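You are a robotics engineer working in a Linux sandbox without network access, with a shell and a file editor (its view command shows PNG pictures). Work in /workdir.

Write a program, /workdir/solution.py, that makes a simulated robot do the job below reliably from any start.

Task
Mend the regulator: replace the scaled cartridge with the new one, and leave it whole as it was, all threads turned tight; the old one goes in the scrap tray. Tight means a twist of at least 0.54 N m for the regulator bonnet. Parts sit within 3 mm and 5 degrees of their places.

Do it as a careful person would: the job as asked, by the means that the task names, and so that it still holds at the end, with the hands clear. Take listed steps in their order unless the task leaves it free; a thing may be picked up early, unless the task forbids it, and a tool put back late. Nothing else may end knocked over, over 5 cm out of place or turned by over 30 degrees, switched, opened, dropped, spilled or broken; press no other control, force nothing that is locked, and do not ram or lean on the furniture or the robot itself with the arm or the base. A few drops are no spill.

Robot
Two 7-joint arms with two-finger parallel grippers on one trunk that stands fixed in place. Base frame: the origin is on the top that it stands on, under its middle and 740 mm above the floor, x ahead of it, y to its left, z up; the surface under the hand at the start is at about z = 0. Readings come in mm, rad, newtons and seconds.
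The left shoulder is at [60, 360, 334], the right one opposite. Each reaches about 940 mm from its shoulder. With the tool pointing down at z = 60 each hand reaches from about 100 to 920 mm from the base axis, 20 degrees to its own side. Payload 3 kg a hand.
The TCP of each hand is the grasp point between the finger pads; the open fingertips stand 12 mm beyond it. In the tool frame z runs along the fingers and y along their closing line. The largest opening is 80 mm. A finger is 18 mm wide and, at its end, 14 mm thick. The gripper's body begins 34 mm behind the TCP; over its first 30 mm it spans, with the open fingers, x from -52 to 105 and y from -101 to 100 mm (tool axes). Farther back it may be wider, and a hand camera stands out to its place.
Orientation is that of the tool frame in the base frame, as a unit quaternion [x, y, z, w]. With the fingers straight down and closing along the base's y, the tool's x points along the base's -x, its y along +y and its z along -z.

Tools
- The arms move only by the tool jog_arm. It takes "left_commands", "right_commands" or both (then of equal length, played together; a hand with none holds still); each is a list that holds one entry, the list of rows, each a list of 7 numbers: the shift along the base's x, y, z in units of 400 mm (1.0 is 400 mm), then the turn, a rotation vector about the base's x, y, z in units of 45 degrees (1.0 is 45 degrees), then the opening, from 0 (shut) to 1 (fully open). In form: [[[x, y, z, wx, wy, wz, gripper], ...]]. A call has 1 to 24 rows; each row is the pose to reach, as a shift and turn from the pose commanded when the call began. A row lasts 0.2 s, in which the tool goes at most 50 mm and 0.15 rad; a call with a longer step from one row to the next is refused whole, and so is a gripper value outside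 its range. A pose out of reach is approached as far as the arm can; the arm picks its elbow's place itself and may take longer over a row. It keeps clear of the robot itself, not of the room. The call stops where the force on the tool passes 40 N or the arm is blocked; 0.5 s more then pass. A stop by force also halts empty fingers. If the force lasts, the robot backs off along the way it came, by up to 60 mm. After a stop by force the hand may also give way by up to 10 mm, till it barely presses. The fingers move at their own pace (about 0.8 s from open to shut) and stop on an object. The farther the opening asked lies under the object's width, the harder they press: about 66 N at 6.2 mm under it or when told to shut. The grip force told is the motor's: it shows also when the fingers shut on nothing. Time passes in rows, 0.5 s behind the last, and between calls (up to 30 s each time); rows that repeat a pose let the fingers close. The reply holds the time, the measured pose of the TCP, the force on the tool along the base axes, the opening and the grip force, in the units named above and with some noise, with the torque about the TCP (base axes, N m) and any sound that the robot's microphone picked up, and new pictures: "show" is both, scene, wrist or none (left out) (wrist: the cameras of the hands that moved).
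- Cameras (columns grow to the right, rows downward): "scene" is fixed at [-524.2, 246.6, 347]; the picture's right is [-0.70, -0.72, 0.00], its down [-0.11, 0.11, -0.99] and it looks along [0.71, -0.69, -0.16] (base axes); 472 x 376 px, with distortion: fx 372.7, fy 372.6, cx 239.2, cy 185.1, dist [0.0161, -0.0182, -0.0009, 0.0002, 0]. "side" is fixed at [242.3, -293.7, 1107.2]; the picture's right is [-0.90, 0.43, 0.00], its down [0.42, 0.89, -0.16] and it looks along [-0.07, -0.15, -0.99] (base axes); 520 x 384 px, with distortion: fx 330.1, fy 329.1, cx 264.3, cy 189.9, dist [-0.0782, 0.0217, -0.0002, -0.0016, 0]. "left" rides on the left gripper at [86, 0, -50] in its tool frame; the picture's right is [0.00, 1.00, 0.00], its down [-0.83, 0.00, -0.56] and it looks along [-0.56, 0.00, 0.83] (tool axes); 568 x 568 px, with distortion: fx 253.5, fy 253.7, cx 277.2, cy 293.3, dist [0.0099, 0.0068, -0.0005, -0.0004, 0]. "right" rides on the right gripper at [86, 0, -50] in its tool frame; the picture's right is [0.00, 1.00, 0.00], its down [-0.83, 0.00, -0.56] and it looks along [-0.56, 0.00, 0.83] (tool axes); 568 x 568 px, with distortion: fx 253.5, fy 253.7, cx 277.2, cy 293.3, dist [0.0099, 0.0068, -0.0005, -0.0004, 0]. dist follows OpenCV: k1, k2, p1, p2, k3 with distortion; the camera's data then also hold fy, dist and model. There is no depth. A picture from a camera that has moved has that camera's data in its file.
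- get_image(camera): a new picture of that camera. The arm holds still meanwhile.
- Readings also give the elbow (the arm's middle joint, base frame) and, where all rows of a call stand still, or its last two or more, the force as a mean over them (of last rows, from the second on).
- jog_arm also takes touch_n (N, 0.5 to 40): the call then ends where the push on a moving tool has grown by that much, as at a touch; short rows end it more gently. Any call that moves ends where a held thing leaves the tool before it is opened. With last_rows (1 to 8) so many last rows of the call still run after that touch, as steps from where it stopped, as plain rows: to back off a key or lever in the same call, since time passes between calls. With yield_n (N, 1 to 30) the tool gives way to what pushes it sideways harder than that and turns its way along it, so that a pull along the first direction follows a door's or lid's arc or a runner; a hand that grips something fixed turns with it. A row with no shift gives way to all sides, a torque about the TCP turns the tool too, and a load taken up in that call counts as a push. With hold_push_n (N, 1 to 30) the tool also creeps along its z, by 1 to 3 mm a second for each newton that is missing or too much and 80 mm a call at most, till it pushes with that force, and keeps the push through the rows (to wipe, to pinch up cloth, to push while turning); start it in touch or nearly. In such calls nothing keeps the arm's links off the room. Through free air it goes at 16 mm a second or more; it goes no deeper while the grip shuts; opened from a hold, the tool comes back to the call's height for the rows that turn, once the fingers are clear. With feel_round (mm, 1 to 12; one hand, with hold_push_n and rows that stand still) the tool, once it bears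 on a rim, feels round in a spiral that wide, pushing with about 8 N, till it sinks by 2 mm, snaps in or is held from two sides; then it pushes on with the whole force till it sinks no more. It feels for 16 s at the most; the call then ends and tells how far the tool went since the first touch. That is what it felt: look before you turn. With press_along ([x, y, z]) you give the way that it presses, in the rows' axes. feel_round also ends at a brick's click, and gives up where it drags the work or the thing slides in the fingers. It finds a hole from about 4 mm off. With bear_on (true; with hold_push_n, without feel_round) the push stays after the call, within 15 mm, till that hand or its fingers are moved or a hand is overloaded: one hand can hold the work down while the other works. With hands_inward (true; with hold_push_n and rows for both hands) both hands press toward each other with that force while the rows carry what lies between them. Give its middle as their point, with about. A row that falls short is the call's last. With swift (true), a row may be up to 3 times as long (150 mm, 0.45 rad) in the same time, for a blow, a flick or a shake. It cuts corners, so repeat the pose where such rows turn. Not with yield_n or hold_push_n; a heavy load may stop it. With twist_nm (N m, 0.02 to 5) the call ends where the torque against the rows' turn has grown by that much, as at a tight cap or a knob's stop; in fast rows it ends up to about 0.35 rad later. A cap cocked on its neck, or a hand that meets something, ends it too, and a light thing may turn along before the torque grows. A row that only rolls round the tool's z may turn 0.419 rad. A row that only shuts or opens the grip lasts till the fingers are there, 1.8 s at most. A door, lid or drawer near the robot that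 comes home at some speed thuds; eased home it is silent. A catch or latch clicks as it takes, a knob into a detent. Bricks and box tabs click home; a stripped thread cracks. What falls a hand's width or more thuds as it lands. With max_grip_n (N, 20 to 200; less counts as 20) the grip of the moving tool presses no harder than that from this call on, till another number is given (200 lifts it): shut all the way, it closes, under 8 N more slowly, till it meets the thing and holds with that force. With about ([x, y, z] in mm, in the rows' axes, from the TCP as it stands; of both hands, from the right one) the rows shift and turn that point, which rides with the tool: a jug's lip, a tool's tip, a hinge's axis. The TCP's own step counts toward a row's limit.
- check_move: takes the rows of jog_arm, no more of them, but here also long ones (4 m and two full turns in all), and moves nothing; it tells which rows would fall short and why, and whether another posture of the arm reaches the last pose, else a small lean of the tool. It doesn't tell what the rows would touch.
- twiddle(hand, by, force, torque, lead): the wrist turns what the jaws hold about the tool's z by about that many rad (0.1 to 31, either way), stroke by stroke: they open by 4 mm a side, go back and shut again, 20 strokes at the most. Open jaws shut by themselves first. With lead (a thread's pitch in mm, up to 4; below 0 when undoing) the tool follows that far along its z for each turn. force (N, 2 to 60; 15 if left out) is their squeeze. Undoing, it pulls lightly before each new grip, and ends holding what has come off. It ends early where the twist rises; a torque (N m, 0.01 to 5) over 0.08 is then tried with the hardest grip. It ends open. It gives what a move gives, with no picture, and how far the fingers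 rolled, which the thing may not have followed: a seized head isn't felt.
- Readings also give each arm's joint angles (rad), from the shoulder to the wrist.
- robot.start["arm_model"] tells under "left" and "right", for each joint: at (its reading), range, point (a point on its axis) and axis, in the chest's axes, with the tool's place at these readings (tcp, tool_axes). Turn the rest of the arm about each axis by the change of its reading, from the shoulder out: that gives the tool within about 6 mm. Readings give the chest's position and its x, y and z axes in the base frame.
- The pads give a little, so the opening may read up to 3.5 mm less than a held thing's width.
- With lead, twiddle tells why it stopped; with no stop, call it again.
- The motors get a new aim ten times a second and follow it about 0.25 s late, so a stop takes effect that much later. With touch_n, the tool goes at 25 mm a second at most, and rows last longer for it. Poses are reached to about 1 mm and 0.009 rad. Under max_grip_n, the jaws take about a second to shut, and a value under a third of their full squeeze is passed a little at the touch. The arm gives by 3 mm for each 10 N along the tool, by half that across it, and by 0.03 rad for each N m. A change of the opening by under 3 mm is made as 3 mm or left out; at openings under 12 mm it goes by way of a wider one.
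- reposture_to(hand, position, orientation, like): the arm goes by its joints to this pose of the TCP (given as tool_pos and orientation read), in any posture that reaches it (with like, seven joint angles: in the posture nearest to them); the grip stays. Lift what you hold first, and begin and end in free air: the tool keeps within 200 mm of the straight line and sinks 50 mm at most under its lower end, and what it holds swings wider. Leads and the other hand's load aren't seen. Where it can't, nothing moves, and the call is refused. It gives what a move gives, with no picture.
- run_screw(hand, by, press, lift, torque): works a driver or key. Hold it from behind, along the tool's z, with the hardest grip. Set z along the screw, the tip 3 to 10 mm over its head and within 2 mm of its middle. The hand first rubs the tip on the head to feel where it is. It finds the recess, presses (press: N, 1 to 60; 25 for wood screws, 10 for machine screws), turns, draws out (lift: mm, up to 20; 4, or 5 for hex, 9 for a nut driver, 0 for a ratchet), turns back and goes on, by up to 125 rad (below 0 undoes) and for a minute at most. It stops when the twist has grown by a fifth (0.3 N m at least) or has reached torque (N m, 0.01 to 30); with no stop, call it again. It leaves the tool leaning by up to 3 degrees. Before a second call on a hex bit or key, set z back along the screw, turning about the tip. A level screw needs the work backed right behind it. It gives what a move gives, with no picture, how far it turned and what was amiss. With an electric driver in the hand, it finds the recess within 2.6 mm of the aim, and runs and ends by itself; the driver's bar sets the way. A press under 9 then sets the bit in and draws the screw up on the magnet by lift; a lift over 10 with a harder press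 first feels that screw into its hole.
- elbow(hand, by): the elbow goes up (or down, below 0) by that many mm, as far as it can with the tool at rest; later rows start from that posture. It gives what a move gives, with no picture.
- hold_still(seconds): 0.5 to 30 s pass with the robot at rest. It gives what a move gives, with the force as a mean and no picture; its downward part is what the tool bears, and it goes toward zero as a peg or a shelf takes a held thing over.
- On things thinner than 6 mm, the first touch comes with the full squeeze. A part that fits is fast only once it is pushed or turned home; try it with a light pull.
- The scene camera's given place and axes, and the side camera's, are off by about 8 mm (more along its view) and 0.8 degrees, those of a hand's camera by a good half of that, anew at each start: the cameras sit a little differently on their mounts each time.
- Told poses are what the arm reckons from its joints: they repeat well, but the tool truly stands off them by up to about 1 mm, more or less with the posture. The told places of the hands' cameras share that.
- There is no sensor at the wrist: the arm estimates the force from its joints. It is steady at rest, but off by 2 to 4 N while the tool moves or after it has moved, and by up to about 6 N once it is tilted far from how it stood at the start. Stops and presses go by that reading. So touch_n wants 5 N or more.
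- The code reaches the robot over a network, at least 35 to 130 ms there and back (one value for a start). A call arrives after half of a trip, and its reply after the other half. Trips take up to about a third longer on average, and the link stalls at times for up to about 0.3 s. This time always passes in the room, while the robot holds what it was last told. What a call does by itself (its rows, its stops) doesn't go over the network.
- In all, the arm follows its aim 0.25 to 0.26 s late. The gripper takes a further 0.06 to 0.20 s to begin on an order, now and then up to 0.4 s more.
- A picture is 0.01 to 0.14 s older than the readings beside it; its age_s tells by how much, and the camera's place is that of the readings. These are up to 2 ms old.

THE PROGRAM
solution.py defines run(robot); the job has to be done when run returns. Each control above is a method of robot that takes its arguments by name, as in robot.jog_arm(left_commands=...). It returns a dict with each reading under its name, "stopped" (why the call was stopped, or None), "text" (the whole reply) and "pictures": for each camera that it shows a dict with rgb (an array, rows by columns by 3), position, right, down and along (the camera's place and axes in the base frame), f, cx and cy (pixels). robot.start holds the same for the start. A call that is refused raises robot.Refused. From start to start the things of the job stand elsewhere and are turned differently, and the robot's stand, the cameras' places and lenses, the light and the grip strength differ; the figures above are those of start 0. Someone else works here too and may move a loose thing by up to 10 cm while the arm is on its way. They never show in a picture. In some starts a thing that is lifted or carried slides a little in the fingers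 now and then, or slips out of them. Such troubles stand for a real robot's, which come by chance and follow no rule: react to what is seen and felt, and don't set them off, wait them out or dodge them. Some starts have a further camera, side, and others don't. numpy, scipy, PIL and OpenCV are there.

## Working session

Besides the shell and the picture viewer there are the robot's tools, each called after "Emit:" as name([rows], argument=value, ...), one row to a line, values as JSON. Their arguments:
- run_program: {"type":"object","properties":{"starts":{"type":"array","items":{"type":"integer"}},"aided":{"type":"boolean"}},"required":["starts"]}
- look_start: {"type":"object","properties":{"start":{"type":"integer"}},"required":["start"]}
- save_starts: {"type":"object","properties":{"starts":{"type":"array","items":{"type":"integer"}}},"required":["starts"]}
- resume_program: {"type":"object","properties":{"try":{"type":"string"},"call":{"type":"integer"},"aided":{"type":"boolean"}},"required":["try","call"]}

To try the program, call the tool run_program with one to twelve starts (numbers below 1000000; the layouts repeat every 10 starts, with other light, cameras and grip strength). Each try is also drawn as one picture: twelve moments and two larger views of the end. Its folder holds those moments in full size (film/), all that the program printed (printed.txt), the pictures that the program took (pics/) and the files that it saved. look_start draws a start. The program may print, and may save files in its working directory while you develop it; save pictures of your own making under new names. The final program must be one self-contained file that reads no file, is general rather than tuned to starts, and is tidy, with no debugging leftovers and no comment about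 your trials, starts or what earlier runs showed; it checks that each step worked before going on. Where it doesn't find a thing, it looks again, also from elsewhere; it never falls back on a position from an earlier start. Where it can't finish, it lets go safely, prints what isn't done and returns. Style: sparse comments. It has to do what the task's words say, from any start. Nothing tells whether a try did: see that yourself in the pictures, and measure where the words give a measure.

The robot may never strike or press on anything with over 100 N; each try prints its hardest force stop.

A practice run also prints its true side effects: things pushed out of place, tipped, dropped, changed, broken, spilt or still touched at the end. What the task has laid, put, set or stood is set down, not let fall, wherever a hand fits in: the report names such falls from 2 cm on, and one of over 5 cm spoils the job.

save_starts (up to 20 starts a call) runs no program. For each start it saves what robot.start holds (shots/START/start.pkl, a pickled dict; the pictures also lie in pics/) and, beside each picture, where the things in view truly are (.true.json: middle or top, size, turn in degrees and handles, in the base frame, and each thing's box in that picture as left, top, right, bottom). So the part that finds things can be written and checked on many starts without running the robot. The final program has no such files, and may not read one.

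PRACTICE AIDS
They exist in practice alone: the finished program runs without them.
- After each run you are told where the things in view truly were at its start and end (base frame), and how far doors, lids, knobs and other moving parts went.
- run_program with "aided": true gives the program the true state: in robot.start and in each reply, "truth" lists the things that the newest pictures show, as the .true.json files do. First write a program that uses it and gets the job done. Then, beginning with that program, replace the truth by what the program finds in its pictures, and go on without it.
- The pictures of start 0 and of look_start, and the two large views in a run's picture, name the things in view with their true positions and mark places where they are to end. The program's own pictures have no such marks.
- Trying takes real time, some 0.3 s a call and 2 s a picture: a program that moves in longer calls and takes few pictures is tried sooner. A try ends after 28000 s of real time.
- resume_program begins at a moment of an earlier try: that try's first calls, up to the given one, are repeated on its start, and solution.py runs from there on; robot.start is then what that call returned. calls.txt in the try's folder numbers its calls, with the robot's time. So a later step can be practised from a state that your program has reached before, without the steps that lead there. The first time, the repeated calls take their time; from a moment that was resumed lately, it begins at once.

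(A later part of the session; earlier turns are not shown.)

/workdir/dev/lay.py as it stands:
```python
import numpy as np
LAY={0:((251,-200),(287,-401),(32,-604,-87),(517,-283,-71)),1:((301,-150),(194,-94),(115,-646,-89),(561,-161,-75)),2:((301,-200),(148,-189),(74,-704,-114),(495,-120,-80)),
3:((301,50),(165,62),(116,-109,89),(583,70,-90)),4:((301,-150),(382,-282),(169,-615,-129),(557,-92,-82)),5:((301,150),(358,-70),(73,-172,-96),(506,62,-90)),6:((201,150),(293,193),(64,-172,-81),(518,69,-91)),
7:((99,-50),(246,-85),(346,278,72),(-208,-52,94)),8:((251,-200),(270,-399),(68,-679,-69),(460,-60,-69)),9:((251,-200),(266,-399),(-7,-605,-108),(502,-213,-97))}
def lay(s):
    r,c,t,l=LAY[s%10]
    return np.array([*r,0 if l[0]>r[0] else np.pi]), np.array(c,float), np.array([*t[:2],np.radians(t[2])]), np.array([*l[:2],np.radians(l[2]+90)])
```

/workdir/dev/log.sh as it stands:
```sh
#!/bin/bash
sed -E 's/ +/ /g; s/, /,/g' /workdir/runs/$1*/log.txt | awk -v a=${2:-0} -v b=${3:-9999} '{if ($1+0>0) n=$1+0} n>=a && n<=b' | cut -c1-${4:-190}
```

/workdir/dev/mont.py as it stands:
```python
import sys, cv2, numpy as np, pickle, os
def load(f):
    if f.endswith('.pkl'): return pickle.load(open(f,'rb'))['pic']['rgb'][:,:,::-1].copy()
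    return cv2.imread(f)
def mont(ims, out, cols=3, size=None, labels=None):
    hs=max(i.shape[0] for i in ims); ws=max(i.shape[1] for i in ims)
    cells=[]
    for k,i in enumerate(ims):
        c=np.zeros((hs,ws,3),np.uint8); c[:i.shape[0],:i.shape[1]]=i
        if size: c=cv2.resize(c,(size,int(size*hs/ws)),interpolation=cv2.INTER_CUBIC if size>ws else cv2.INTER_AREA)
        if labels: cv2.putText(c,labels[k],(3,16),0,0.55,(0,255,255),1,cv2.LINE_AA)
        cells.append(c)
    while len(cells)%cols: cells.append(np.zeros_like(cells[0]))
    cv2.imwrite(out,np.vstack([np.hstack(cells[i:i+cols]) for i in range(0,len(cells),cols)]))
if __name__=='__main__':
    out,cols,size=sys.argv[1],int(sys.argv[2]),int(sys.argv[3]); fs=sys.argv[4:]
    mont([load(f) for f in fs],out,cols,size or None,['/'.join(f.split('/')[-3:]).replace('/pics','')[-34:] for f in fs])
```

Emit:
run_program(starts=[43,40,48,25,50,51,52,54,55,56,57,59], aided=true)

```text
start 43: the program ran to its end; ended at 2628 s after 1407 calls; force stops 0; side effects: none; picture: runs/014_start43/film.png
truly, at the start (base frame, mm): new cartridge middle [165.0, 62.0, 28.0], turned -28.0 degrees; regulator bonnet middle [301.0, 50.0, 106.0], turned -90.0 degrees; scrap tray top [116.0, -109.0, 4.0], turned 89.0 degrees; diaphragm box middle [661.0, 550.0, 30.0], turned -86.0 degrees; leaflet middle [583.0, 70.0, 133.0], turned -90.0 degrees; bonnet spanner middle [451.0, -310.0, 22.0], turned 0.0 degrees
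truly, at the end (base frame, mm): new cartridge middle [301.0, 50.0, 66.0], turned -38.0 degrees; regulator spring middle [463.0, 219.0, 12.0], turned -90.0 degrees; regulator bonnet middle [320.0, -201.0, 41.0], turned -136.0 degrees; scaled cartridge middle [116.0, -108.0, 32.0], turned -95.0 degrees; scrap tray top [116.0, -109.0, 4.0], turned 89.0 degrees; leaflet middle [584.0, 70.0, 133.0], turned -90.0 degrees
1025 TROUBLE the spring is not to be seen
1147 TROUBLE the spring is not to be seen
1278 TROUBLE the spring is not to be seen
1407 TROUBLE the spring is not to be seen
PRINT Stopped, as the spring is not to be seen. Not done: fit the spring; screw the bonnet on tight; move the hands clear.
END t2628 calls 1407 cpu 460

start 40: the program ran to its end; ended at 585 s after 249 calls; force stops 1, the hardest at 40 N; side effects: none; picture: runs/014_start40/film.png
truly, at the start (base frame, mm): new cartridge middle [287.0, -401.0, 28.0], turned -56.0 degrees; regulator bonnet middle [251.0, -200.0, 106.0], turned -90.0 degrees; scrap tray top [32.0, -604.0, 4.0], turned -87.0 degrees; leaflet middle [517.0, -283.0, 133.0], turned -71.0 degrees; bonnet spanner middle [238.0, -567.0, 22.0], turned -3.0 degrees; tool rest middle [238.0, -567.0, 10.0], turned -3.0 degrees
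truly, at the end (base frame, mm): new cartridge middle [251.0, -200.0, 66.0], turned -64.0 degrees; regulator bonnet middle [251.0, -200.0, 106.0], turned -29.0 degrees; scaled cartridge middle [32.0, -604.0, 32.0], turned 141.0 degrees; scrap tray top [32.0, -604.0, 4.0], turned -87.0 degrees; bonnet spanner middle [238.0, -567.0, 22.0], turned -3.0 degrees
88 ng_out>park>set_down>feel stopped in row 3 (left hand): the force on the tool passed its limit at 40 N (the readings are from after the stop); the commanded
END t585 calls 249 cpu 38

start 48: the program ran to its end; ended at 560 s after 237 calls; force stops 0; side effects: none; picture: runs/014_start48/film.png
truly, at the start (base frame, mm): new cartridge middle [270.0, -399.0, 28.0], turned -41.0 degrees; regulator bonnet middle [251.0, -200.0, 106.0], turned -90.0 degrees; leaflet middle [460.0, -60.0, 133.0], turned -69.0 degrees; bonnet spanner middle [302.0, -494.0, 22.0], turned 8.0 degrees; tool rest middle [302.0, -494.0, 10.0], turned 8.0 degrees
truly, at the end (base frame, mm): new cartridge middle [251.0, -200.0, 66.0], turned -38.0 degrees; regulator spring middle [251.0, -200.0, 99.0], turned -2.0 degrees; regulator bonnet middle [251.0, -200.0, 106.0], turned 50.0 degrees; scaled cartridge middle [68.0, -685.0, 32.0], turned 149.0 degrees; scrap tray top [68.0, -679.0, 4.0], turned -69.0 degrees
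END t560 calls 237 cpu 36

start 25: the program ran to its end; ended at 3584 s after 1849 calls; force stops 1, the hardest at 40 N; side effects: none; picture: runs/014_start25/film.png
truly, at the start (base frame, mm): new cartridge middle [358.0, -70.0, 28.0], turned 161.0 degrees; regulator bonnet middle [301.0, 150.0, 106.0], turned -90.0 degrees; scrap tray top [73.0, -172.0, 4.0], turned -96.0 degrees; leaflet middle [506.0, 62.0, 133.0], turned -90.0 degrees; bonnet spanner middle [465.0, -234.0, 22.0], turned -20.0 degrees; tool rest middle [465.0, -234.0, 10.0], turned -20.0 degrees
truly, at the end (base frame, mm): new cartridge middle [301.0, 150.0, 66.0], turned -134.0 degrees; regulator spring middle [198.0, 92.0, 13.0], turned 7.0 degrees; regulator bonnet middle [240.0, -73.0, 41.0], turned 177.0 degrees; scaled cartridge middle [74.0, -150.0, 32.0], turned -28.0 degrees; scrap tray top [73.0, -172.0, 4.0], turned -96.0 degrees; scrap tray middle [73.0, -172.0, 13.0], turned -96.0 degrees; leaflet middle [506.0, 62.0, 133.0], turned -90.0 degrees
1399 TROUBLE the spring is not to be seen
1535 TROUBLE the spring is not to be seen
1681 TROUBLE the spring is not to be seen
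1849 TROUBLE the spring is not to be seen
PRINT Stopped, as the spring is not to be seen. Not done: fit the spring; screw the bonnet on tight; move the hands clear.
END t3584 calls 1849 cpu 463

start 50: the program ran to its end; ended at 576 s after 248 calls; force stops 0; side effects: none; picture: runs/014_start50/film.png
truly, at the start (base frame, mm): new cartridge middle [287.0, -401.0, 28.0], turned -56.0 degrees; regulator bonnet middle [251.0, -200.0, 106.0], turned -90.0 degrees; scrap tray top [32.0, -604.0, 4.0], turned -87.0 degrees; leaflet middle [517.0, -283.0, 133.0], turned -71.0 degrees; bonnet spanner middle [238.0, -567.0, 22.0], turned -3.0 degrees; tool rest middle [238.0, -567.0, 10.0], turned -3.0 degrees
truly, at the end (base frame, mm): new cartridge middle [251.0, -200.0, 66.0], turned -125.0 degrees; regulator bonnet middle [251.0, -200.0, 106.0], turned -30.0 degrees; scaled cartridge middle [26.0, -604.0, 32.0], turned 138.0 degrees; scrap tray top [32.0, -604.0, 4.0], turned -87.0 degrees; bonnet spanner middle [238.0, -567.0, 22.0], turned -3.0 degrees
END t576 calls 248 cpu 37

start 51: the program ran to its end; ended at 577 s after 241 calls; force stops 0; side effects: none; picture: runs/014_start51/film.png
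truly, at the start (base frame, mm): new cartridge middle [194.0, -94.0, 28.0], turned -177.0 degrees; regulator bonnet middle [301.0, -150.0, 106.0], turned -90.0 degrees; scrap tray top [115.0, -646.0, 4.0], turned -89.0 degrees; leaflet middle [561.0, -161.0, 133.0], turned -75.0 degrees; bonnet spanner middle [289.0, -384.0, 22.0], turned 15.0 degrees; tool rest middle [289.0, -384.0, 10.0], turned 15.0 degrees; scrap tray middle [115.0, -646.0, 13.0], turned -89.0 degrees
truly, at the end (base frame, mm): new cartridge middle [301.0, -150.0, 66.0], turned 160.0 degrees; regulator bonnet middle [301.0, -150.0, 106.0], turned 156.0 degrees; scaled cartridge middle [116.0, -665.0, 32.0], turned 140.0 degrees; scrap tray top [115.0, -646.0, 4.0], turned -89.0 degrees
END t578 calls 241 cpu 35

start 52: the program ran to its end; ended at 571 s after 235 calls; force stops 0; side effects: none; picture: runs/014_start52/film.png
truly, at the start (base frame, mm): new cartridge middle [148.0, -189.0, 28.0], turned -4.0 degrees; regulator bonnet middle [301.0, -200.0, 106.0], turned -90.0 degrees; scrap tray top [74.0, -704.0, 4.0], turned -114.0 degrees; leaflet middle [495.0, -120.0, 133.0], turned -80.0 degrees; bonnet spanner middle [221.0, -471.0, 22.0], turned 2.0 degrees; tool rest middle [220.0, -471.0, 10.0], turned 2.0 degrees
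truly, at the end (base frame, mm): new cartridge middle [302.0, -200.0, 66.0], turned 0.0 degrees; regulator bonnet middle [301.0, -200.0, 106.0], turned 33.0 degrees; scaled cartridge middle [72.0, -704.0, 32.0], turned 156.0 degrees; scrap tray top [74.0, -704.0, 4.0], turned -114.0 degrees
END t571 calls 235 cpu 37

start 54: the program ran to its end; ended at 575 s after 226 calls; force stops 0; side effects: none; picture: runs/014_start54/film.png
truly, at the start (base frame, mm): new cartridge middle [382.0, -282.0, 28.0], turned -160.0 degrees; regulator bonnet middle [301.0, -150.0, 106.0], turned -90.0 degrees; scrap tray top [169.0, -615.0, 4.0], turned -129.0 degrees; leaflet middle [557.0, -92.0, 133.0], turned -82.0 degrees; bonnet spanner middle [320.0, -425.0, 22.0], turned -20.0 degrees; tool rest middle [320.0, -425.0, 10.0], turned -20.0 degrees
truly, at the end (base frame, mm): new cartridge middle [412.0, -417.0, 18.0], turned 53.0 degrees; regulator spring middle [416.0, 312.0, 21.0], turned 44.0 degrees; regulator bonnet middle [272.0, 89.0, 41.0], turned 49.0 degrees; scaled cartridge middle [151.0, -635.0, 32.0], turned 65.0 degrees; scrap tray top [169.0, -615.0, 4.0], turned -129.0 degrees; bonnet spanner middle [319.0, -425.0, 22.0], turned -21.0 degrees; tool rest middle [320.0, -425.0, 10.0], turned -20.0 degrees; inlet strainer middle [166.0, 750.0, 12.0], turned -90.0 degrees
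202 TROUBLE the new cartridge is out of clear reach
210 TROUBLE the new cartridge is out of clear reach
218 TROUBLE the new cartridge is out of clear reach
226 TROUBLE the new cartridge is out of clear reach
PRINT Stopped, as the new cartridge is out of clear reach. Not done: fit the new cartridge; fit the spring; screw the bonnet on tight; move the hands clear.
END t574 calls 226 cpu 197

start 55: the program ran to its end; ended at 598 s after 256 calls; force stops 0; side effects: none; picture: runs/014_start55/film.png
truly, at the start (base frame, mm): new cartridge middle [358.0, -70.0, 28.0], turned 161.0 degrees; regulator bonnet middle [301.0, 150.0, 106.0], turned -90.0 degrees; scrap tray top [73.0, -172.0, 4.0], turned -96.0 degrees; leaflet middle [506.0, 62.0, 133.0], turned -90.0 degrees; bonnet spanner middle [465.0, -234.0, 22.0], turned -20.0 degrees; tool rest middle [465.0, -234.0, 10.0], turned -20.0 degrees
truly, at the end (base frame, mm): new cartridge middle [301.0, 150.0, 66.0], turned -141.0 degrees; regulator bonnet middle [301.0, 150.0, 106.0], turned -99.0 degrees; scaled cartridge middle [74.0, -147.0, 32.0], turned -39.0 degrees; scrap tray top [73.0, -172.0, 4.0], turned -96.0 degrees
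END t598 calls 256 cpu 34

start 56: the program ran to its end; ended at 564 s after 228 calls; force stops 0; side effects: none; picture: runs/014_start56/film.png
truly, at the start (base frame, mm): new cartridge middle [293.0, 193.0, 28.0], turned 113.0 degrees; regulator bonnet middle [201.0, 150.0, 106.0], turned -90.0 degrees; scrap tray top [64.0, -172.0, 4.0], turned -81.0 degrees; leaflet middle [518.0, 69.0, 133.0], turned -91.0 degrees
truly, at the end (base frame, mm): new cartridge middle [201.0, 151.0, 66.0], turned 116.0 degrees; regulator bonnet middle [201.0, 150.0, 106.0], turned 129.0 degrees; scaled cartridge middle [63.0, -175.0, 32.0], turned 24.0 degrees; scrap tray top [64.0, -172.0, 4.0], turned -81.0 degrees
END t564 calls 228 cpu 41

start 57: the program ran to its end; ended at 608 s after 287 calls; force stops 2, the hardest at 40 N; side effects: none; picture: runs/014_start57/film.png
truly, at the start (base frame, mm): new cartridge middle [246.0, -85.0, 28.0], turned -39.0 degrees; regulator bonnet middle [99.0, -50.0, 106.0], turned 90.0 degrees; scrap tray top [346.0, 278.0, 4.0], turned 72.0 degrees
truly, at the end (base frame, mm): new cartridge middle [99.0, -51.0, 66.0], turned 10.0 degrees; regulator spring middle [100.0, -51.0, 99.0], turned 53.0 degrees; regulator bonnet middle [99.0, -50.0, 106.0], turned 131.0 degrees; scaled cartridge middle [347.0, 245.0, 22.0], turned 178.0 degrees; scrap tray top [346.0, 277.0, 4.0], turned 71.0 degrees
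140 scrap_old>set_down>feel stopped in row 4 (left hand): the force on the tool passed its limit at 40 N (the readings are from after the stop); the commanded
141 set_down>release>open_for stopped in row 1 (left hand): the force on the tool passed its limit at 40 N (the readings are from after the stop); the commanded
END t608 calls 287 cpu 43

start 59: the program ran to its end; ended at 644 s after 271 calls; force stops 0; side effects: none; picture: runs/014_start59/film.png
truly, at the start (base frame, mm): new cartridge middle [266.0, -399.0, 28.0], turned -122.0 degrees; regulator bonnet middle [251.0, -200.0, 106.0], turned -90.0 degrees; scrap tray top [-7.0, -605.0, 4.0], turned -108.0 degrees; leaflet middle [502.0, -213.0, 133.0], turned -97.0 degrees; bonnet spanner middle [225.0, -613.0, 22.0], turned 22.0 degrees; tool rest middle [225.0, -613.0, 10.0], turned 22.0 degrees
truly, at the end (base frame, mm): new cartridge middle [251.0, -200.0, 66.0], turned 78.0 degrees; regulator bonnet middle [251.0, -200.0, 106.0], turned 42.0 degrees; scaled cartridge middle [-3.0, -609.0, 32.0], turned 110.0 degrees; scrap tray top [-7.0, -605.0, 4.0], turned -108.0 degrees; bonnet spanner middle [225.0, -613.0, 22.0], turned 22.0 degrees; tool rest middle [225.0, -613.0, 10.0], turned 22.0 degrees
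132 fit>fetch>pick>rise>go stopped in row 6 (left hand): the held thing left the tool; the commanded pose is now the measured one
132 fit>fetch>pick>rise>go ['heard: thud']
132 TROUBLE the new cartridge slipped out of the fingers
133 MOVED new cartridge [305.0, -389.0, 25.0] [ 289. -394.   18.] 80
END t644 calls 271 cpu 55
```

```bash
cd /workdir; for s in 43 25 54 57 59 40; do echo == $s; grep -n '^!!' runs/014_start$s/log.txt | cut -c1-170 | head -22; done
```

```text
== 43
190:!! 158 fit>visit>travel stopped (left hand): the held thing left the tool; the commanded pose is now the measured one
191:!! 158 fit>visit>travel ['heard: thud']
193:!! 158 TROUBLE the spring slipped out of the fingers
392:!! 289 TROUBLE the spring is not to be seen
568:!! 400 TROUBLE the spring is not to be seen
743:!! 510 TROUBLE the spring is not to be seen
927:!! 626 TROUBLE the spring is not to be seen
1102:!! 736 TROUBLE the spring is not to be seen
1278:!! 847 TROUBLE the spring is not to be seen
1361:!! 895 TROUBLE the fingers did not find the spring
1562:!! 1025 TROUBLE the spring is not to be seen
1752:!! 1147 TROUBLE the spring is not to be seen
1954:!! 1278 TROUBLE the spring is not to be seen
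2154:!! 1407 TROUBLE the spring is not to be seen
2155:!! PRINT Stopped, as the spring is not to be seen. Not done: fit the spring; screw the bonnet on tight; move the hands clear.
2156:!! END t2628 calls 1407 cpu 460
== 25
103:!! 89 ng_out>park>set_down>feel stopped in row 3 (right hand): the force on the tool passed its limit at 40 N (the readings are from after the stop); the commande
199:!! 158 fit>fetch>pick>rise>go stopped in row 4 (right hand): the held thing left the tool; the commanded pose is now the measured one
201:!! 158 TROUBLE the spring slipped out of the fingers
431:!! 327 TROUBLE the spring is not to be seen
657:!! 491 TROUBLE the spring is not to be seen
864:!! 639 TROUBLE the spring is not to be seen
1070:!! 787 TROUBLE the spring is not to be seen
1262:!! 923 TROUBLE the spring is not to be seen
1491:!! 1088 TROUBLE the spring is not to be seen
1719:!! 1252 TROUBLE the spring is not to be seen
1923:!! 1399 TROUBLE the spring is not to be seen
2114:!! 1535 TROUBLE the spring is not to be seen
2322:!! 1681 TROUBLE the spring is not to be seen
2553:!! 1849 TROUBLE the spring is not to be seen
2554:!! PRINT Stopped, as the spring is not to be seen. Not done: fit the spring; screw the bonnet on tight; move the hands clear.
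2555:!! END t3584 calls 1849 cpu 463
== 54
160:!! 130 fit_new>fit>visit>travel stopped (left hand): the held thing left the tool; the commanded pose is now the measured one
161:!! 130 fit_new>fit>visit>travel ['heard: thud']
163:!! 130 TROUBLE the new cartridge slipped out of the fingers
165:!! 131 MOVED new cartridge [458.0, -305.0, 18.0] [ 412. -417.   18.] 80
221:!! 146 TROUBLE the new cartridge is out of clear reach
269:!! 154 TROUBLE the new cartridge is out of clear reach
317:!! 162 TROUBLE the new cartridge is out of clear reach
365:!! 170 TROUBLE the new cartridge is out of clear reach
413:!! 178 TROUBLE the new cartridge is out of clear reach
461:!! 186 TROUBLE the new cartridge is out of clear reach
509:!! 194 TROUBLE the new cartridge is out of clear reach
557:!! 202 TROUBLE the new cartridge is out of clear reach
605:!! 210 TROUBLE the new cartridge is out of clear reach
653:!! 218 TROUBLE the new cartridge is out of clear reach
701:!! 226 TROUBLE the new cartridge is out of clear reach
702:!! PRINT Stopped, as the new cartridge is out of clear reach. Not done: fit the new cartridge; fit the spring; screw the bonnet on tight; move the hands clear.
703:!! END t574 calls 226 cpu 197
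== 57
166:!! 140 scrap_old>set_down>feel stopped in row 4 (left hand): the force on the tool passed its limit at 40 N (the readings are from after the stop); the commanded
168:!! 141 set_down>release>open_for stopped in row 1 (left hand): the force on the tool passed its limit at 40 N (the readings are from after the stop); the commanded
339:!! END t608 calls 287 cpu 43
== 59
170:!! 132 fit>fetch>pick>rise>go stopped in row 6 (left hand): the held thing left the tool; the commanded pose is now the measured one
171:!! 132 fit>fetch>pick>rise>go ['heard: thud']
173:!! 132 TROUBLE the new cartridge slipped out of the fingers
177:!! 133 MOVED new cartridge [305.0, -389.0, 25.0] [ 289. -394.   18.] 80
373:!! END t644 calls 271 cpu 55
== 40
102:!! 88 ng_out>park>set_down>feel stopped in row 3 (left hand): the force on the tool passed its limit at 40 N (the readings are from after the stop); the commanded
303:!! END t585 calls 249 cpu 38
```

```bash
cd /workdir; dev/log.sh 014_start43 140 215 200; cat dev/data.py
```

```text
140 fit_new>probe>descend>go l t337 [301.0,50.2,148.1] y134.3 F [1.6,-1.1,1.5] T 0.07 g 0.0 
141 fit_new>probe>feel l t343 [301.1,50.1,126.7] y134.3 F [1.8,-1.1,1.3] T 0.15 g 0.0 
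142 fit_new>probe>feel l t348 [301.0,50.2,107.1] y134.3 F [1.7,-1.1,0.7] T 0.1 g 0.0 STOP
143 fit_new>probe>go l t349 [301.2,50.1,109.0] y134.3 F [1.1,-1.1,-0.4] T 0.0 g 0.0 
144 fit_new>probe>feel l t352 [301.3,49.1,106.4] y134.3 F [1.5,-1.5,0.5] T 0.05 g 0.0 STOP
145 fit_new>probe>rise>go l t354 [301.0,50.1,215.1] y134.3 F [0.1,-1.1,-2.4] T -0.08 g 0.0 
 # station l [415.91 504.57 33. ] yaw 2.89 lean 0.00 sweep 0.0 room 61
 # station l [301.12 50.02 111. ] yaw 1.38 lean 0.00 sweep 0.0 room 78
146 fit>fetch>pick>approach>open_for l t357 cpu1.3 [301.0,50.1,214.8] y134.3 F [0.2,-1.1,-2.4] T -0.07 g 48.6 
147 fit>fetch>pick>approach>visit>travel l t358 [411.0,185.7,269.5] y144.8 F [0.8,-1.7,-2.4] T 0.01 g 48.6 dev 0.01 
148 fit>fetch>pick>approach>visit>travel l t360 [448.4,354.6,274.6] y155.7 F [0.8,-2.0,-1.0] T 0.02 g 48.6 dev 0.01 
149 fit>fetch>pick>approach>visit>travel l t362 [415.5,504.6,215.3] y165.6 F [2.0,-1.8,-0.2] T -0.07 g 48.6 dev 0.02 
150 fit>fetch>pick>approach PIC p12 
 # find_part spring 1.00 [414.91 504.57 0. 1.57] true [416.0,504.0,21.0] 0 -10.0
 # trace [416.06 504.32 0. ] 1.00
151 fetch>pick>approach>descend>go l t369 [416.1,504.0,79.9] y165.6 F [0.8,-1.2,-0.4] T 0.12 g 48.6 
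152 fit>fetch>pick>approach PIC p13 
 # find_part spring 0.90 [419.06 504.32 0. 1.57] true [416.0,504.0,21.0] 0 -10.0
 # trace [415.94 504.32 0. ] 0.92
153 fetch>pick>approach>descend>go l t372 [416.2,503.8,61.9] y165.6 F [1.6,-2.0,-1.3] T -0.06 g 48.6 
154 fit>fetch>pick>approach>feel l t374 [416.0,504.5,33.2] y165.6 F [0.4,-0.3,-1.3] T 0.15 g 48.6 
155 fit>fetch>pick>grip l t376 [416.0,504.5,33.1] y165.6 F [0.4,-0.3,-1.2] T 0.15 g 24.5 [spring [ 0. 0. 12.] t0] 
156 fit>fetch>pick>rise>go l t378 [416.1,504.8,215.5] y165.6 F [2.0,-0.2,-2.0] T 0.11 g 24.5 [spring [-0. -0. 13.] t0] 
157 fit>visit>travel l t379 [447.1,342.0,216.0] y136.7 F [0.9,-0.4,-1.8] T -0.05 g 24.5 dev 0.02 [spring [-0. 0. 12.] t0] 
!! 158 fit>visit>travel stopped (left hand): the held thing left the tool; the commanded pose is now the measured one
!! 158 fit>visit>travel ['heard: thud']
158 fit>visit>travel l t381 [419.1,208.1,216.3] y113.4 F [1.7,-1.9,-1.8] T 0.1 g 0.0 dev 0.10 STOP
!! 158 TROUBLE the spring slipped out of the fingers
 # station l [289.1 208.1 400. ] yaw 0.00 lean 0.00 sweep 0.0 room 100
159 fit>recall>find>visit>travel l t384 [397.8,196.6,264.8] y175.4 F [2.2,0.5,-1.7] T -0.07 g 0.0 dev 0.04 
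160 fit>recall>find>visit>travel l t386 [367.5,193.3,313.3] y-122.8 F [2.6,-0.5,-2.4] T -0.03 g 0.0 dev 0.05 
161 fit>recall>find>visit>travel l t388 [331.6,197.1,359.5] y-61.6 F [3.3,-1.7,-1.9] T -0.01 g 0.0 dev 0.01 
162 fit>recall>find>visit>travel l t390 [289.5,208.1,400.5] y0.2 F [2.3,-1.7,-1.7] T 0.03 g 0.0 dev 0.08 
163 fit>recall>find PIC p14 
 # find_part spring 0.39 [455.1 219.1 0. 1.57] true [463.0,218.0,13.0] 90 -91.0
 # station l [325.1 219.1 400. ] yaw 0.00 lean 0.00 sweep 0.0 room 111
164 fit>recall>find>visit>travel l t392 cpu1.3 [325.9,219.6,400.0] y-0.0 F [1.4,-2.3,-0.1] T -0.03 g 0.0 dev 0.06 
165 fit>recall>find PIC p15 
 # station l [455.1 89.1 400. ] yaw 1.57 lean 0.00 sweep 0.0 room 90
166 fit>recall>find>visit>travel l t395 [352.4,206.0,436.8] y-69.7 F [0.0,-1.0,-2.2] T -0.02 g 0.0 dev 0.02 
167 fit>recall>find>visit>travel l t397 [387.0,185.0,451.0] y-137.5 F [-0.3,-0.3,-1.1] T 0.25 g 0.0 dev 0.04 
168 fit>recall>find>visit>travel l t400 [426.6,146.9,438.8] y155.8 F [1.2,-1.1,-0.6] T 0.13 g 0.0 dev 0.05 
169 fit>recall>find>visit>travel l t402 [455.2,89.4,400.4] y89.7 F [2.0,0.4,0.0] T 0.14 g 0.0 dev 0.06 
170 fit>recall>find PIC p16 
 # find_part spring 0.32 [487.1 218.1 0. 0. ] true [463.0,218.0,13.0] 90 -91.0
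 # station l [419.1 78.1 400. ] yaw 1.57 lean 0.00 sweep 0.0 room 104
171 fit>recall>find>visit>travel l t404 cpu1.6 [419.0,78.4,400.7] y89.8 F [2.2,-0.3,-0.3] T 0.13 g 0.0 dev 0.06 
172 fit>recall>find PIC p17 
 # find_part spring 0.31 [477.1 217.1 0.07 0. ] true [463.0,218.0,13.0] 90 -91.0
 # station l [347.1 217.1 400. ] yaw 0.00 lean 0.00 sweep 0.0 room 97
173 fit>recall>find>visit>travel l t408 cpu1.4 [405.5,116.6,403.6] y157.0 F [2.8,-3.1,-1.1] T 0.1 g 0.0 dev 0.07 
174 fit>recall>find>visit>travel l t410 [388.6,153.4,405.4] y-135.5 F [0.9,-1.8,-0.2] T 0.11 g 0.0 dev 0.05 
175 fit>recall>find>visit>travel l t413 [368.9,186.4,403.6] y-67.9 F [2.0,-3.0,-0.9] T 0.09 g 0.0 dev 0.01 
176 fit>recall>find>visit>travel l t415 [347.0,217.6,399.9] y0.1 F [0.9,-1.0,-0.3] T 0.05 g 0.0 dev 0.09 
177 fit>recall>find PIC p18 
 # station l [477.1 87.1 400. ] yaw 1.57 lean 0.00 sweep 0.0 room 88
178 fit>recall>find>visit>travel l t418 [383.3,195.6,415.9] y-68.6 F [0.8,-0.1,-2.2] T 0.1 g 0.0 dev 0.03 
179 fit>recall>find>visit>travel l t420 [418.8,166.4,421.9] y-136.2 F [0.1,1.2,-1.5] T 0.03 g 0.0 dev 0.07 
180 fit>recall>find>visit>travel l t422 [450.6,130.3,417.0] y156.7 F [1.3,-1.9,-2.6] T 0.06 g 0.0 dev 0.05 
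181 fit>recall>find>visit>travel l t425 [477.8,87.4,400.6] y90.0 F [1.7,-0.3,-1.2] T 0.11 g 0.0 dev 0.04 
182 fit>recall>find PIC p19 
 # find_part spring 0.28 [461.1 220.1 3.53 0. ] true [463.0,218.0,13.0] 90 -91.0
 # station l [419.1 338.1 400. ] yaw -1.57 lean 0.00 sweep 0.0 room 90
183 fit>recall>find>visit>travel l t429 cpu1.9 [476.9,183.5,406.5] y149.7 F [1.8,-2.7,-0.2] T -0.01 g 0.0 dev 0.07 
184 fit>recall>find>visit>travel l t430 [456.2,267.8,406.8] y-150.1 F [0.9,-2.4,-1.6] T 0.0 g 0.0 dev 0.03 
185 fit>recall>find>visit>travel l t432 [419.4,338.2,400.4] y-89.7 F [1.1,-1.2,-0.7] T 0.04 g 0.0 dev 0.07 
186 fit>recall>find PIC p20 
 # find_part spring 0.24 [ 190.1 -465.9 4.19 0. ] true [463.0,218.0,13.0] 90 -91.0
 # station l [549.1 208.1 400. ] yaw 3.14 lean 0.00 sweep 0.0 room 92
187 fit>recall>find>visit>travel l t436 cpu1.7 [490.5,280.1,402.8] y-135.6 F [-0.9,0.0,-0.2] T -0.01 g 0.0 dev 0.01 
188 fit>recall>find>visit>travel l t438 [549.5,208.1,400.3] y179.8 F [1.8,0.2,-1.1] T 0.07 g 0.0 dev 0.04 
189 fit>recall>find PIC p21 
 # find_part spring 0.59 [471.1 218.1 0. 1.57] true [463.0,218.0,13.0] 90 -91.0
 # station l [341.1 218.1 400. ] yaw 0.00 lean 0.00 sweep 0.0 room 100
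190 fit>recall>find>visit>travel l t442 cpu1.5 [479.4,204.7,408.4] y-120.9 F [3.9,-2.9,-1.2] T 0.1 g 0.0 dev 0.05 
191 fit>recall>find>visit>travel l t444 [409.8,208.9,409.7] y-60.9 F [4.0,-1.1,-0.5] T 0.0 g 0.0 dev 0.01 
192 fit>recall>find>visit>travel l t446 [341.3,218.4,400.6] y0.3 F [1.7,-1.1,-1.1] T -0.06 g 0.0 dev 0.06 
193 fit>recall>find PIC p22 
 # station l [471.1 88.1 400. ] yaw 1.57 lean 0.00 sweep 0.0 room 89
194 fit>recall>find>visit>travel l t449 [377.1,196.1,415.5] y-68.1 F [1.3,-1.7,-0.5] T -0.1 g 0.0 dev 0.02 
195 fit>recall>find>visit>travel l t451 [412.1,167.0,421.3] y-135.9 F [0.8,-0.5,-1.6] T 0.1 g 0.0 dev 0.07 
196 fit>recall>find>visit>travel l t453 [445.0,130.9,415.9] y156.9 F [0.3,-0.1,-2.0] T 0.12 g 0.0 dev 0.04 
197 fit>recall>find>visit>travel l t456 [471.3,88.4,400.1] y90.0 F [1.0,-1.0,-0.5] T -0.01 g 0.0 dev 0.03 
198 fit>recall>find PIC p23 
 # find_part spring 0.29 [464.1 215.1 2.68 0. ] true [463.0,218.0,13.0] 90 -91.0
 # station l [289.1 -91.9 400. ] yaw 0.00 lean 0.00 sweep 0.0 room 77
199 fit>recall>find>visit>travel l t460 cpu1.8 [435.5,46.1,409.6] y142.4 F [3.1,-1.0,-0.8] T -0.08 g 0.0 dev 0.07 
200 fit>recall>find>visit>travel l t462 [398.4,7.6,413.9] y-164.5 F [2.5,-0.9,-1.8] T 0.02 g 0.0 dev 0.07 
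201 fit>recall>find>visit>travel l t464 [360.3,-28.6,413.3] y-110.4 F [3.5,0.8,0.0] T 0.05 g 0.0 dev 0.08 
202 fit>recall>find>visit>travel l t466 [323.8,-61.3,408.8] y-55.7 F [2.5,-0.4,-1.0] T 0.04 g 0.0 dev 0.08 
203 fit>recall>find>visit>travel l t468 [289.0,-92.1,400.5] y-0.0 F [2.0,1.4,-2.5] T -0.05 g 0.0 dev 0.03 
204 fit>recall>find PIC p24 
 # find_part spring 0.31 [489.1 234.1 0.46 0. ] true [463.0,218.0,13.0] 90 -91.0
 # station l [359.1 234.1 400. ] yaw 0.00 lean 0.00 sweep 0.0 room 112
205 fit>recall>find>visit>travel l t471 cpu1.3 [351.9,69.1,393.1] y-1.5 F [0.6,-1.8,-1.4] T -0.02 g 0.0 dev 0.09 
206 fit>recall>find>visit>travel l t472 [359.6,234.3,400.5] y0.1 F [0.7,-1.7,-0.9] T -0.01 g 0.0 dev 0.01 
207 fit>recall>find PIC p25 
 # station l [489.1 104.1 400. ] yaw 1.57 lean 0.00 sweep 0.0 room 80
208 fit>recall>find>visit>travel l t475 [396.0,212.8,416.9] y-68.2 F [0.3,-0.9,-1.0] T 0.03 g 0.0 dev 0.01 
209 fit>recall>find>visit>travel l t478 [431.3,184.1,421.9] y-135.8 F [-0.5,-1.0,-1.9] T 0.05 g 0.0 dev 0.07 
210 fit>recall>find>visit>travel l t480 [463.4,147.8,416.4] y156.7 F [2.0,0.7,-0.8] T -0.04 g 0.0 dev 0.05 
211 fit>recall>find>visit>travel l t482 [489.3,104.4,400.0] y89.8 F [0.6,-0.4,-0.5] T 0.03 g 0.0 dev 0.06 
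212 fit>recall>find PIC p26 
 # find_part spring 0.29 [456.1 220.1 0. 1.57] true [463.0,218.0,13.0] 90 -91.0
 # station l [ 419.1 -221.9 400. ] yaw 1.57 lean 0.00 sweep 0.0 room 47
213 fit>recall>find>visit>travel l t485 cpu1.7 [432.1,171.4,678.6] y107.5 F [2.8,-0.1,-2.7] T 0.15 g 0.0 dev 0.02 
214 fit>recall>find>visit>travel l t487 [324.3,13.7,722.4] y101.7 F [1.5,0.6,-1.6] T 0.07 g 0.0 dev 0.05 
215 fit>recall>find>visit>travel l t489 [343.2,-162.4,553.8] y86.4 F [1.5,0.4,-1.6] T 0.2 g 0.0 dev 0.02 
import sys, glob, pickle, time, re, types, numpy as np
sys.path.insert(0,'/workdir/dev')
for _f in ['a_head','b_plan','c_hand']+[x.split('/')[-1][:-3] for x in sorted(glob.glob('/workdir/src/d_*.py'))]:
    exec(compile(open(f'/workdir/src/{_f}.py').read(), _f, 'exec'))
from lay import lay
np.set_printoptions(precision=2, suppress=True, linewidth=200)
class Run:
    def __init__(s, d):
        s.d = d; s.n = int(d.split('start')[-1]); s.reg, s.new, s.tray, s.leaf = lay(s.n)
        s.start = pickle.load(open(glob.glob(d+'/p00*.pkl')[0], 'rb'))
        s.readings = dict(s.start); robot = types.SimpleNamespace(start=s.start)
        s.hands = {h: Hand(robot, h, s.readings) for h in ('right', 'left')}
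        s.files = sorted([f for f in glob.glob(d+'/p*.pkl') if 'p00' not in f], key=lambda f: int(re.findall(r'p(\d+)\.pkl', f)[0]))
        s.recs = [pickle.load(open(f, 'rb')) for f in s.files]
    def view(s, i):
        r = s.recs[i]; s.readings.update(r['read'])
        return View(r['pic'], s.hands[r['cam']], list(s.hands.values()))
    def start_view(s, cam):
        s.readings.update(s.start)
        return View(s.start['pictures'][cam], s.hands[cam], list(s.hands.values()))
    def idx(s, word): return [i for i, r in enumerate(s.recs) if word in r['who']]
    def true(s, i, name):
        for t in s.recs[i]['truth'] or []:
            if name in t['name']: return t
def runs(*pats):
    for p in pats or ('009*', '011*'):
        for d in sorted(glob.glob('/workdir/runs/'+p)): yield Run(d)
def big(v, k=2): return cv2.resize(np.ascontiguousarray(v.rgb[:, :, ::-1].astype(np.uint8)), None, fx=k, fy=k, interpolation=cv2.INTER_CUBIC)
def dots(im, v, pts, col=(0,255,255), k=2, r=1):
    for p in v.project(np.array(pts, float).reshape(-1, 3)):
        if np.isfinite(p).all() and abs(p).max() < 3000: cv2.circle(im, tuple((((p+.5)*k-.5)*16).astype(int)), r*16, col, -1, cv2.LINE_AA, 4)
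def crop(im, v, c, half, k=2):
    u = (v.project(np.array(c, float))*k).astype(int); pad = cv2.copyMakeBorder(im, *[3000]*4, cv2.BORDER_CONSTANT)
    u = np.clip(u, -2000, 3000) + 3000
    return pad[u[1]-half:u[1]+half, u[0]-half:u[0]+half].copy()
from mont import mont
def calibrate(r):
    for cam in ('right', 'left'):
        find_mount([r.start_view(cam)] + [r.view(i) for i in r.idx('survey') if r.recs[i]['cam'] == cam])
def tactile(r):
    L = [l for l in open(r.d + '/log.txt') if 'unscrew>grip' in l]
    P = np.array([eval(re.search(r'\[[^\]]*\]', l).group(0)) for l in L[3:]])
    return P[:, :2].mean(0) if len(P) else np.zeros(2)
def setdowns(r):
    out={}
    try: L=open(r.d+'/log.txt').read().split('\n')
    except: return out
    for l in L:
        if 'park>set_down>feel' in l and 'STOP' in l and not l.startswith('!!'):
            g=float(re.search(r' g ([\d.]+)',l).group(1)); out['bonnet' if g>29 else 'spring']=np.array(eval(re.search(r'\[[^\]]*\]', l).group(0)))[:2]
    return out
def rebuild(r):
    """Bench as the survey gave it."""
    calibrate(r); H=list(r.hands.values()); b=Bench(H)
    V=[r.start_view(c) for c in ("right","left")]+[r.view(i) for i in r.idx("survey")][:4]; b.read(V); b.V=V
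    for p in (OLD,SPRING,BONNET): b.seat(p,p.seat)
    b.put(NEW,Place(r.new,0,UPRIGHT,53.5)); b.note_clutter(V); return b
```

```bash
cd /workdir; dev/log.sh 014_start25 148 215 200
```

```text
148 fit_new>probe>feel r t364 [301.2,149.8,106.5] y36.0 F [1.0,0.2,0.8] T -0.06 g 0.0 STOP
149 fit_new>probe>rise>go r t366 [300.5,149.9,215.6] y36.0 F [-1.0,0.1,0.8] T -0.09 g 0.0 
 # station r [192.17 136.04 33. ] yaw -0.30 lean 0.00 sweep 0.0 room 32
 # station r [300.95 149.86 111. ] yaw -0.40 lean 0.00 sweep 0.0 room 89
150 fit>fetch>pick>approach>open_for r t369 cpu1.2 [300.5,149.9,215.3] y36.0 F [-0.9,0.1,0.8] T -0.1 g 47.9 
151 fit>fetch>pick>approach>visit>travel r t371 [191.7,136.1,215.1] y-17.1 F [0.6,0.5,1.8] T -0.14 g 47.9 dev 0.05 
152 fit>fetch>pick>approach PIC p12 
 # find_part spring 1.00 [193.17 135.04 0. 1.57] true [193.0,136.0,21.0] 0 110.0
 # trace [191.8 135.89 0. ] 1.00
153 fetch>pick>approach>descend>go r t378 [192.0,135.8,80.0] y-17.0 F [-1.1,-0.3,2.8] T 0.03 g 47.9 
154 fit>fetch>pick>approach PIC p13 
 # find_part spring 0.94 [191.8 133.89 0. 1.57] true [193.0,136.0,21.0] 0 110.0
 # trace [192.3 135.69 0. ] 0.94
155 fetch>pick>approach>descend>go r t380 [192.4,135.7,61.7] y-17.1 F [0.8,1.1,3.1] T -0.09 g 47.9 
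156 fit>fetch>pick>approach>feel r t382 [192.3,135.4,32.9] y-17.1 F [0.3,-0.8,3.0] T -0.07 g 47.9 
157 fit>fetch>pick>grip r t384 [192.3,135.3,32.8] y-17.1 F [0.3,-0.8,3.0] T -0.07 g 25.1 [spring [-1. -0. 12.] t0] 
!! 158 fit>fetch>pick>rise>go stopped in row 4 (right hand): the held thing left the tool; the commanded pose is now the measured one
158 fit>fetch>pick>rise>go r t385 [192.0,135.1,150.9] y-17.0 F [0.0,2.3,1.7] T -0.27 g 0.0 STOP
!! 158 TROUBLE the spring slipped out of the fingers
159 recover>rise>go r t386 [191.6,134.9,215.3] y-17.0 F [-1.8,2.2,2.1] T -0.19 g 0.0 
 # station r [ 62. 135.1 400. ] yaw 0.00 lean 0.00 sweep 0.0 room 33
160 fit>recall>find>visit>travel r t389 [131.3,96.0,180.5] y-10.7 F [1.1,1.5,0.9] T -0.06 g 0.0 dev 0.00 
161 fit>recall>find>visit>travel r t390 [91.8,68.5,219.6] y-2.8 F [-0.3,1.8,0.4] T 0.13 g 0.0 dev 0.05 
162 fit>recall>find>visit>travel r t392 [94.1,40.8,316.0] y1.3 F [0.8,0.9,0.5] T -0.03 g 0.0 dev 0.02 
163 fit>recall>find>visit>travel r t393 [61.8,135.2,400.2] y0.1 F [-1.7,0.5,1.7] T -0.24 g 0.0 dev 0.01 
164 fit>recall>find PIC p14 
 # find_part spring 0.43 [ 32. 246.1 1.5 0. ] true [198.0,92.0,13.0] 90 7.0
 # station r [-98. 246.1 400. ] yaw 0.00 lean 0.00 sweep 0.0 room -28
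 # station l [-98. 246.1 400. ] yaw 0.00 lean 0.00 sweep 0.0 room 67
165 recall>find>visit>retire>travel r t397 cpu1.9 [162.8,-6.3,257.5] y30.9 F [0.8,1.5,4.1] T 0.04 g 0.0 dev 0.05 
166 recall>find>visit>retire>travel r t399 [268.9,-57.7,216.1] y56.7 F [-0.7,1.3,0.0] T 0.21 g 0.0 dev 0.02 
167 recall>find>visit>retire>travel r t401 [376.7,-124.5,288.5] y80.4 F [-1.0,0.6,3.6] T 0.04 g 0.0 dev 0.05 
168 recall>find>visit>retire>travel r t403 [418.5,-196.5,452.2] y117.7 F [-1.6,1.3,2.7] T -0.01 g 0.0 dev 0.04 
169 recall>find>visit>retire>travel r t405 [446.9,-319.1,455.7] y135.6 F [-1.0,0.1,1.4] T -0.14 g 0.0 dev 0.01 
170 recall>find>visit>retire>travel r t406 [441.9,-437.6,440.2] y153.2 F [-1.4,0.9,2.0] T -0.22 g 0.0 dev 0.01 
171 fit>recall>find>visit>travel l t409 [340.3,433.9,488.6] y-106.1 F [-1.3,-0.4,0.0] T 0.11 g 38.8 dev 0.01 
172 fit>recall>find>visit>travel l t411 [226.6,239.4,501.7] y-74.8 F [-0.7,0.5,-1.3] T 0.19 g 38.8 dev 0.01 
173 fit>recall>find>visit>travel l t414 [43.6,184.4,468.9] y-39.7 F [-1.1,-1.2,-0.1] T 0.14 g 38.8 dev 0.04 
174 fit>recall>find>visit>travel l t416 [-98.4,246.3,400.2] y-0.1 F [0.7,-0.6,-1.3] T 0.15 g 38.8 dev 0.04 
175 fit>recall>find PIC p15 
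 # station l [ 32. 116.1 400. ] yaw 1.57 lean 0.00 sweep 0.0 room 60
176 fit>recall>find>visit>travel l t419 [-76.1,220.3,408.8] y-54.3 F [-1.3,0.2,-1.4] T 0.1 g 38.8 dev 0.02 
177 fit>recall>find>visit>travel l t421 [-51.8,193.0,412.7] y-108.1 F [-0.5,-0.2,-0.3] T 0.05 g 38.8 dev 0.01 
178 fit>recall>find>visit>travel l t423 [-25.6,166.1,412.6] y-162.4 F [-2.9,0.7,-0.2] T 0.15 g 38.8 dev 0.00 
179 fit>recall>find>visit>travel l t425 [2.3,140.9,409.0] y144.1 F [-1.1,-1.4,-1.1] T 0.12 g 38.8 dev 0.01 
180 fit>recall>find>visit>travel l t427 [31.7,115.8,399.8] y89.8 F [-1.3,-0.2,-0.9] T 0.17 g 38.8 dev 0.02 
181 fit>recall>find PIC p16 
 # find_part spring 0.00 None true [198.0,92.0,13.0] 90 7.0
 # station l [192. 5.1 400. ] yaw 1.57 lean 0.00 sweep 0.0 room 90
182 fit>recall>find>visit>travel l t430 cpu1.6 [192.5,5.0,400.2] y90.0 F [-0.4,-0.3,-1.0] T 0.19 g 38.8 dev 0.02 
183 fit>recall>find PIC p17 
 # find_part spring 0.58 [200. 90.1 0. 1.57] true [198.0,92.0,13.0] 90 7.0
 # station l [ 70. 90.1 400. ] yaw 0.00 lean 0.00 sweep 0.0 room 59
184 fit>recall>find>visit>travel l t434 cpu1.1 [162.9,19.9,405.0] y143.5 F [-0.8,-0.7,-0.2] T 0.18 g 38.8 dev 0.03 
185 fit>recall>find>visit>travel l t436 [135.6,36.9,407.5] y-162.5 F [-1.6,-1.7,-0.5] T 0.02 g 38.8 dev 0.04 
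186 fit>recall>find>visit>travel l t438 [111.4,54.2,407.9] y-108.7 F [-1.4,-0.9,0.1] T 0.19 g 38.8 dev 0.01 
187 fit>recall>find>visit>travel l t440 [88.9,71.8,405.1] y-54.5 F [-2.2,-0.7,-0.6] T 0.15 g 38.8 dev 0.05 
188 fit>recall>find>visit>travel l t442 [70.3,90.4,400.0] y0.1 F [-0.2,-1.9,-1.0] T 0.22 g 38.8 dev 0.07 
189 fit>recall>find PIC p18 
 # station l [200. -39.9 400. ] yaw 1.57 lean 0.00 sweep 0.0 room 90
190 fit>recall>find>visit>travel l t445 [94.0,58.3,411.7] y-69.0 F [-2.3,-0.4,-1.0] T 0.07 g 38.8 dev 0.05 
191 fit>recall>find>visit>travel l t447 [123.4,24.7,414.5] y-136.7 F [0.0,0.3,-1.1] T 0.15 g 38.8 dev 0.04 
192 fit>recall>find>visit>travel l t449 [159.0,-8.5,409.7] y156.6 F [-1.4,-1.3,-0.5] T 0.1 g 38.8 dev 0.03 
193 fit>recall>find>visit>travel l t452 [200.4,-40.2,400.0] y90.0 F [-1.5,0.3,-0.5] T 0.19 g 38.8 dev 0.03 
194 fit>recall>find PIC p19 
 # find_part spring 0.23 [194. 101.1 2.16 0. ] true [198.0,92.0,13.0] 90 7.0
 # station l [192. 265.1 400. ] yaw -1.57 lean 0.00 sweep 0.0 room 59
195 fit>recall>find>visit>travel l t456 cpu1.9 [217.4,72.9,425.1] y149.4 F [0.7,-0.2,0.0] T 0.16 g 38.8 dev 0.03 
196 fit>recall>find>visit>travel l t458 [211.8,178.7,423.8] y-150.9 F [-1.3,-0.1,0.0] T 0.15 g 38.8 dev 0.04 
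197 fit>recall>find>visit>travel l t460 [191.8,265.6,400.4] y-89.8 F [-1.4,-1.9,-1.0] T 0.09 g 38.8 dev 0.05 
198 fit>recall>find PIC p20 
 # find_part spring 0.41 [199. 99.1 0. 1.57] true [198.0,92.0,13.0] 90 7.0
 # station l [ 69. 99.1 400. ] yaw 0.00 lean 0.00 sweep 0.0 room 66
199 fit>recall>find>visit>travel l t463 cpu1.4 [146.2,178.2,411.7] y-44.6 F [-1.2,-0.4,-0.5] T 0.06 g 38.8 dev 0.05 
200 fit>recall>find>visit>travel l t465 [68.6,99.5,399.6] y-0.1 F [0.3,-0.3,-0.5] T 0.04 g 38.8 dev 0.05 
201 fit>recall>find PIC p21 
 # station l [199. -30.9 400. ] yaw 1.57 lean 0.00 sweep 0.0 room 90
202 fit>recall>find>visit>travel l t468 [92.5,69.3,414.0] y-69.1 F [-2.3,0.5,-0.1] T 0.11 g 38.8 dev 0.04 
203 fit>recall>find>visit>travel l t471 [122.5,35.8,418.4] y-137.1 F [-2.0,-0.7,-1.3] T 0.16 g 38.8 dev 0.03 
204 fit>recall>find>visit>travel l t473 [159.1,1.8,412.6] y156.4 F [-2.2,-1.8,-1.6] T 0.04 g 38.8 dev 0.03 
205 fit>recall>find>visit>travel l t475 [198.8,-30.7,400.0] y89.7 F [-1.2,0.1,-1.2] T 0.16 g 38.8 dev 0.03 
206 fit>recall>find PIC p22 
 # find_part spring 0.24 [201. 85.1 0. 1.57] true [198.0,92.0,13.0] 90 7.0
 # station l [322. 135.1 400. ] yaw 3.14 lean 0.00 sweep 0.0 room 118
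207 fit>recall>find>visit>travel l t479 cpu1.9 [274.2,48.2,403.2] y135.0 F [0.3,-0.3,0.0] T 0.1 g 38.8 dev 0.01 
208 fit>recall>find>visit>travel l t480 [322.0,135.1,399.7] y-179.9 F [0.2,-0.4,-1.1] T 0.2 g 38.8 dev 0.00 
209 fit>recall>find PIC p23 
 # find_part spring 0.35 [191. 101.1 2.16 0. ] true [198.0,92.0,13.0] 90 7.0
 # station l [ 61. 101.1 400. ] yaw 0.00 lean 0.00 sweep 0.0 room 65
210 fit>recall>find>visit>travel l t484 cpu1.3 [253.5,106.8,407.7] y-135.4 F [0.3,-0.7,-2.4] T 0.17 g 38.8 dev 0.01 
211 fit>recall>find>visit>travel l t486 [185.2,92.1,411.2] y-90.7 F [-0.3,-0.1,-1.3] T 0.1 g 38.8 dev 0.05 
212 fit>recall>find>visit>travel l t488 [120.2,91.3,408.8] y-45.5 F [-1.6,-1.4,-1.7] T 0.16 g 38.8 dev 0.06 
213 fit>recall>find>visit>travel l t490 [60.9,101.2,399.9] y0.3 F [-1.7,-0.3,-0.3] T 0.01 g 38.8 dev 0.07 
214 fit>recall>find PIC p24 
 # station l [191. -28.9 400. ] yaw 1.57 lean 0.00 sweep 0.0 room 90
215 fit>recall>find>visit>travel l t493 [78.4,75.9,409.1] y-55.0 F [-1.4,0.7,-1.1] T 0.1 g 38.8 dev 0.04 
```

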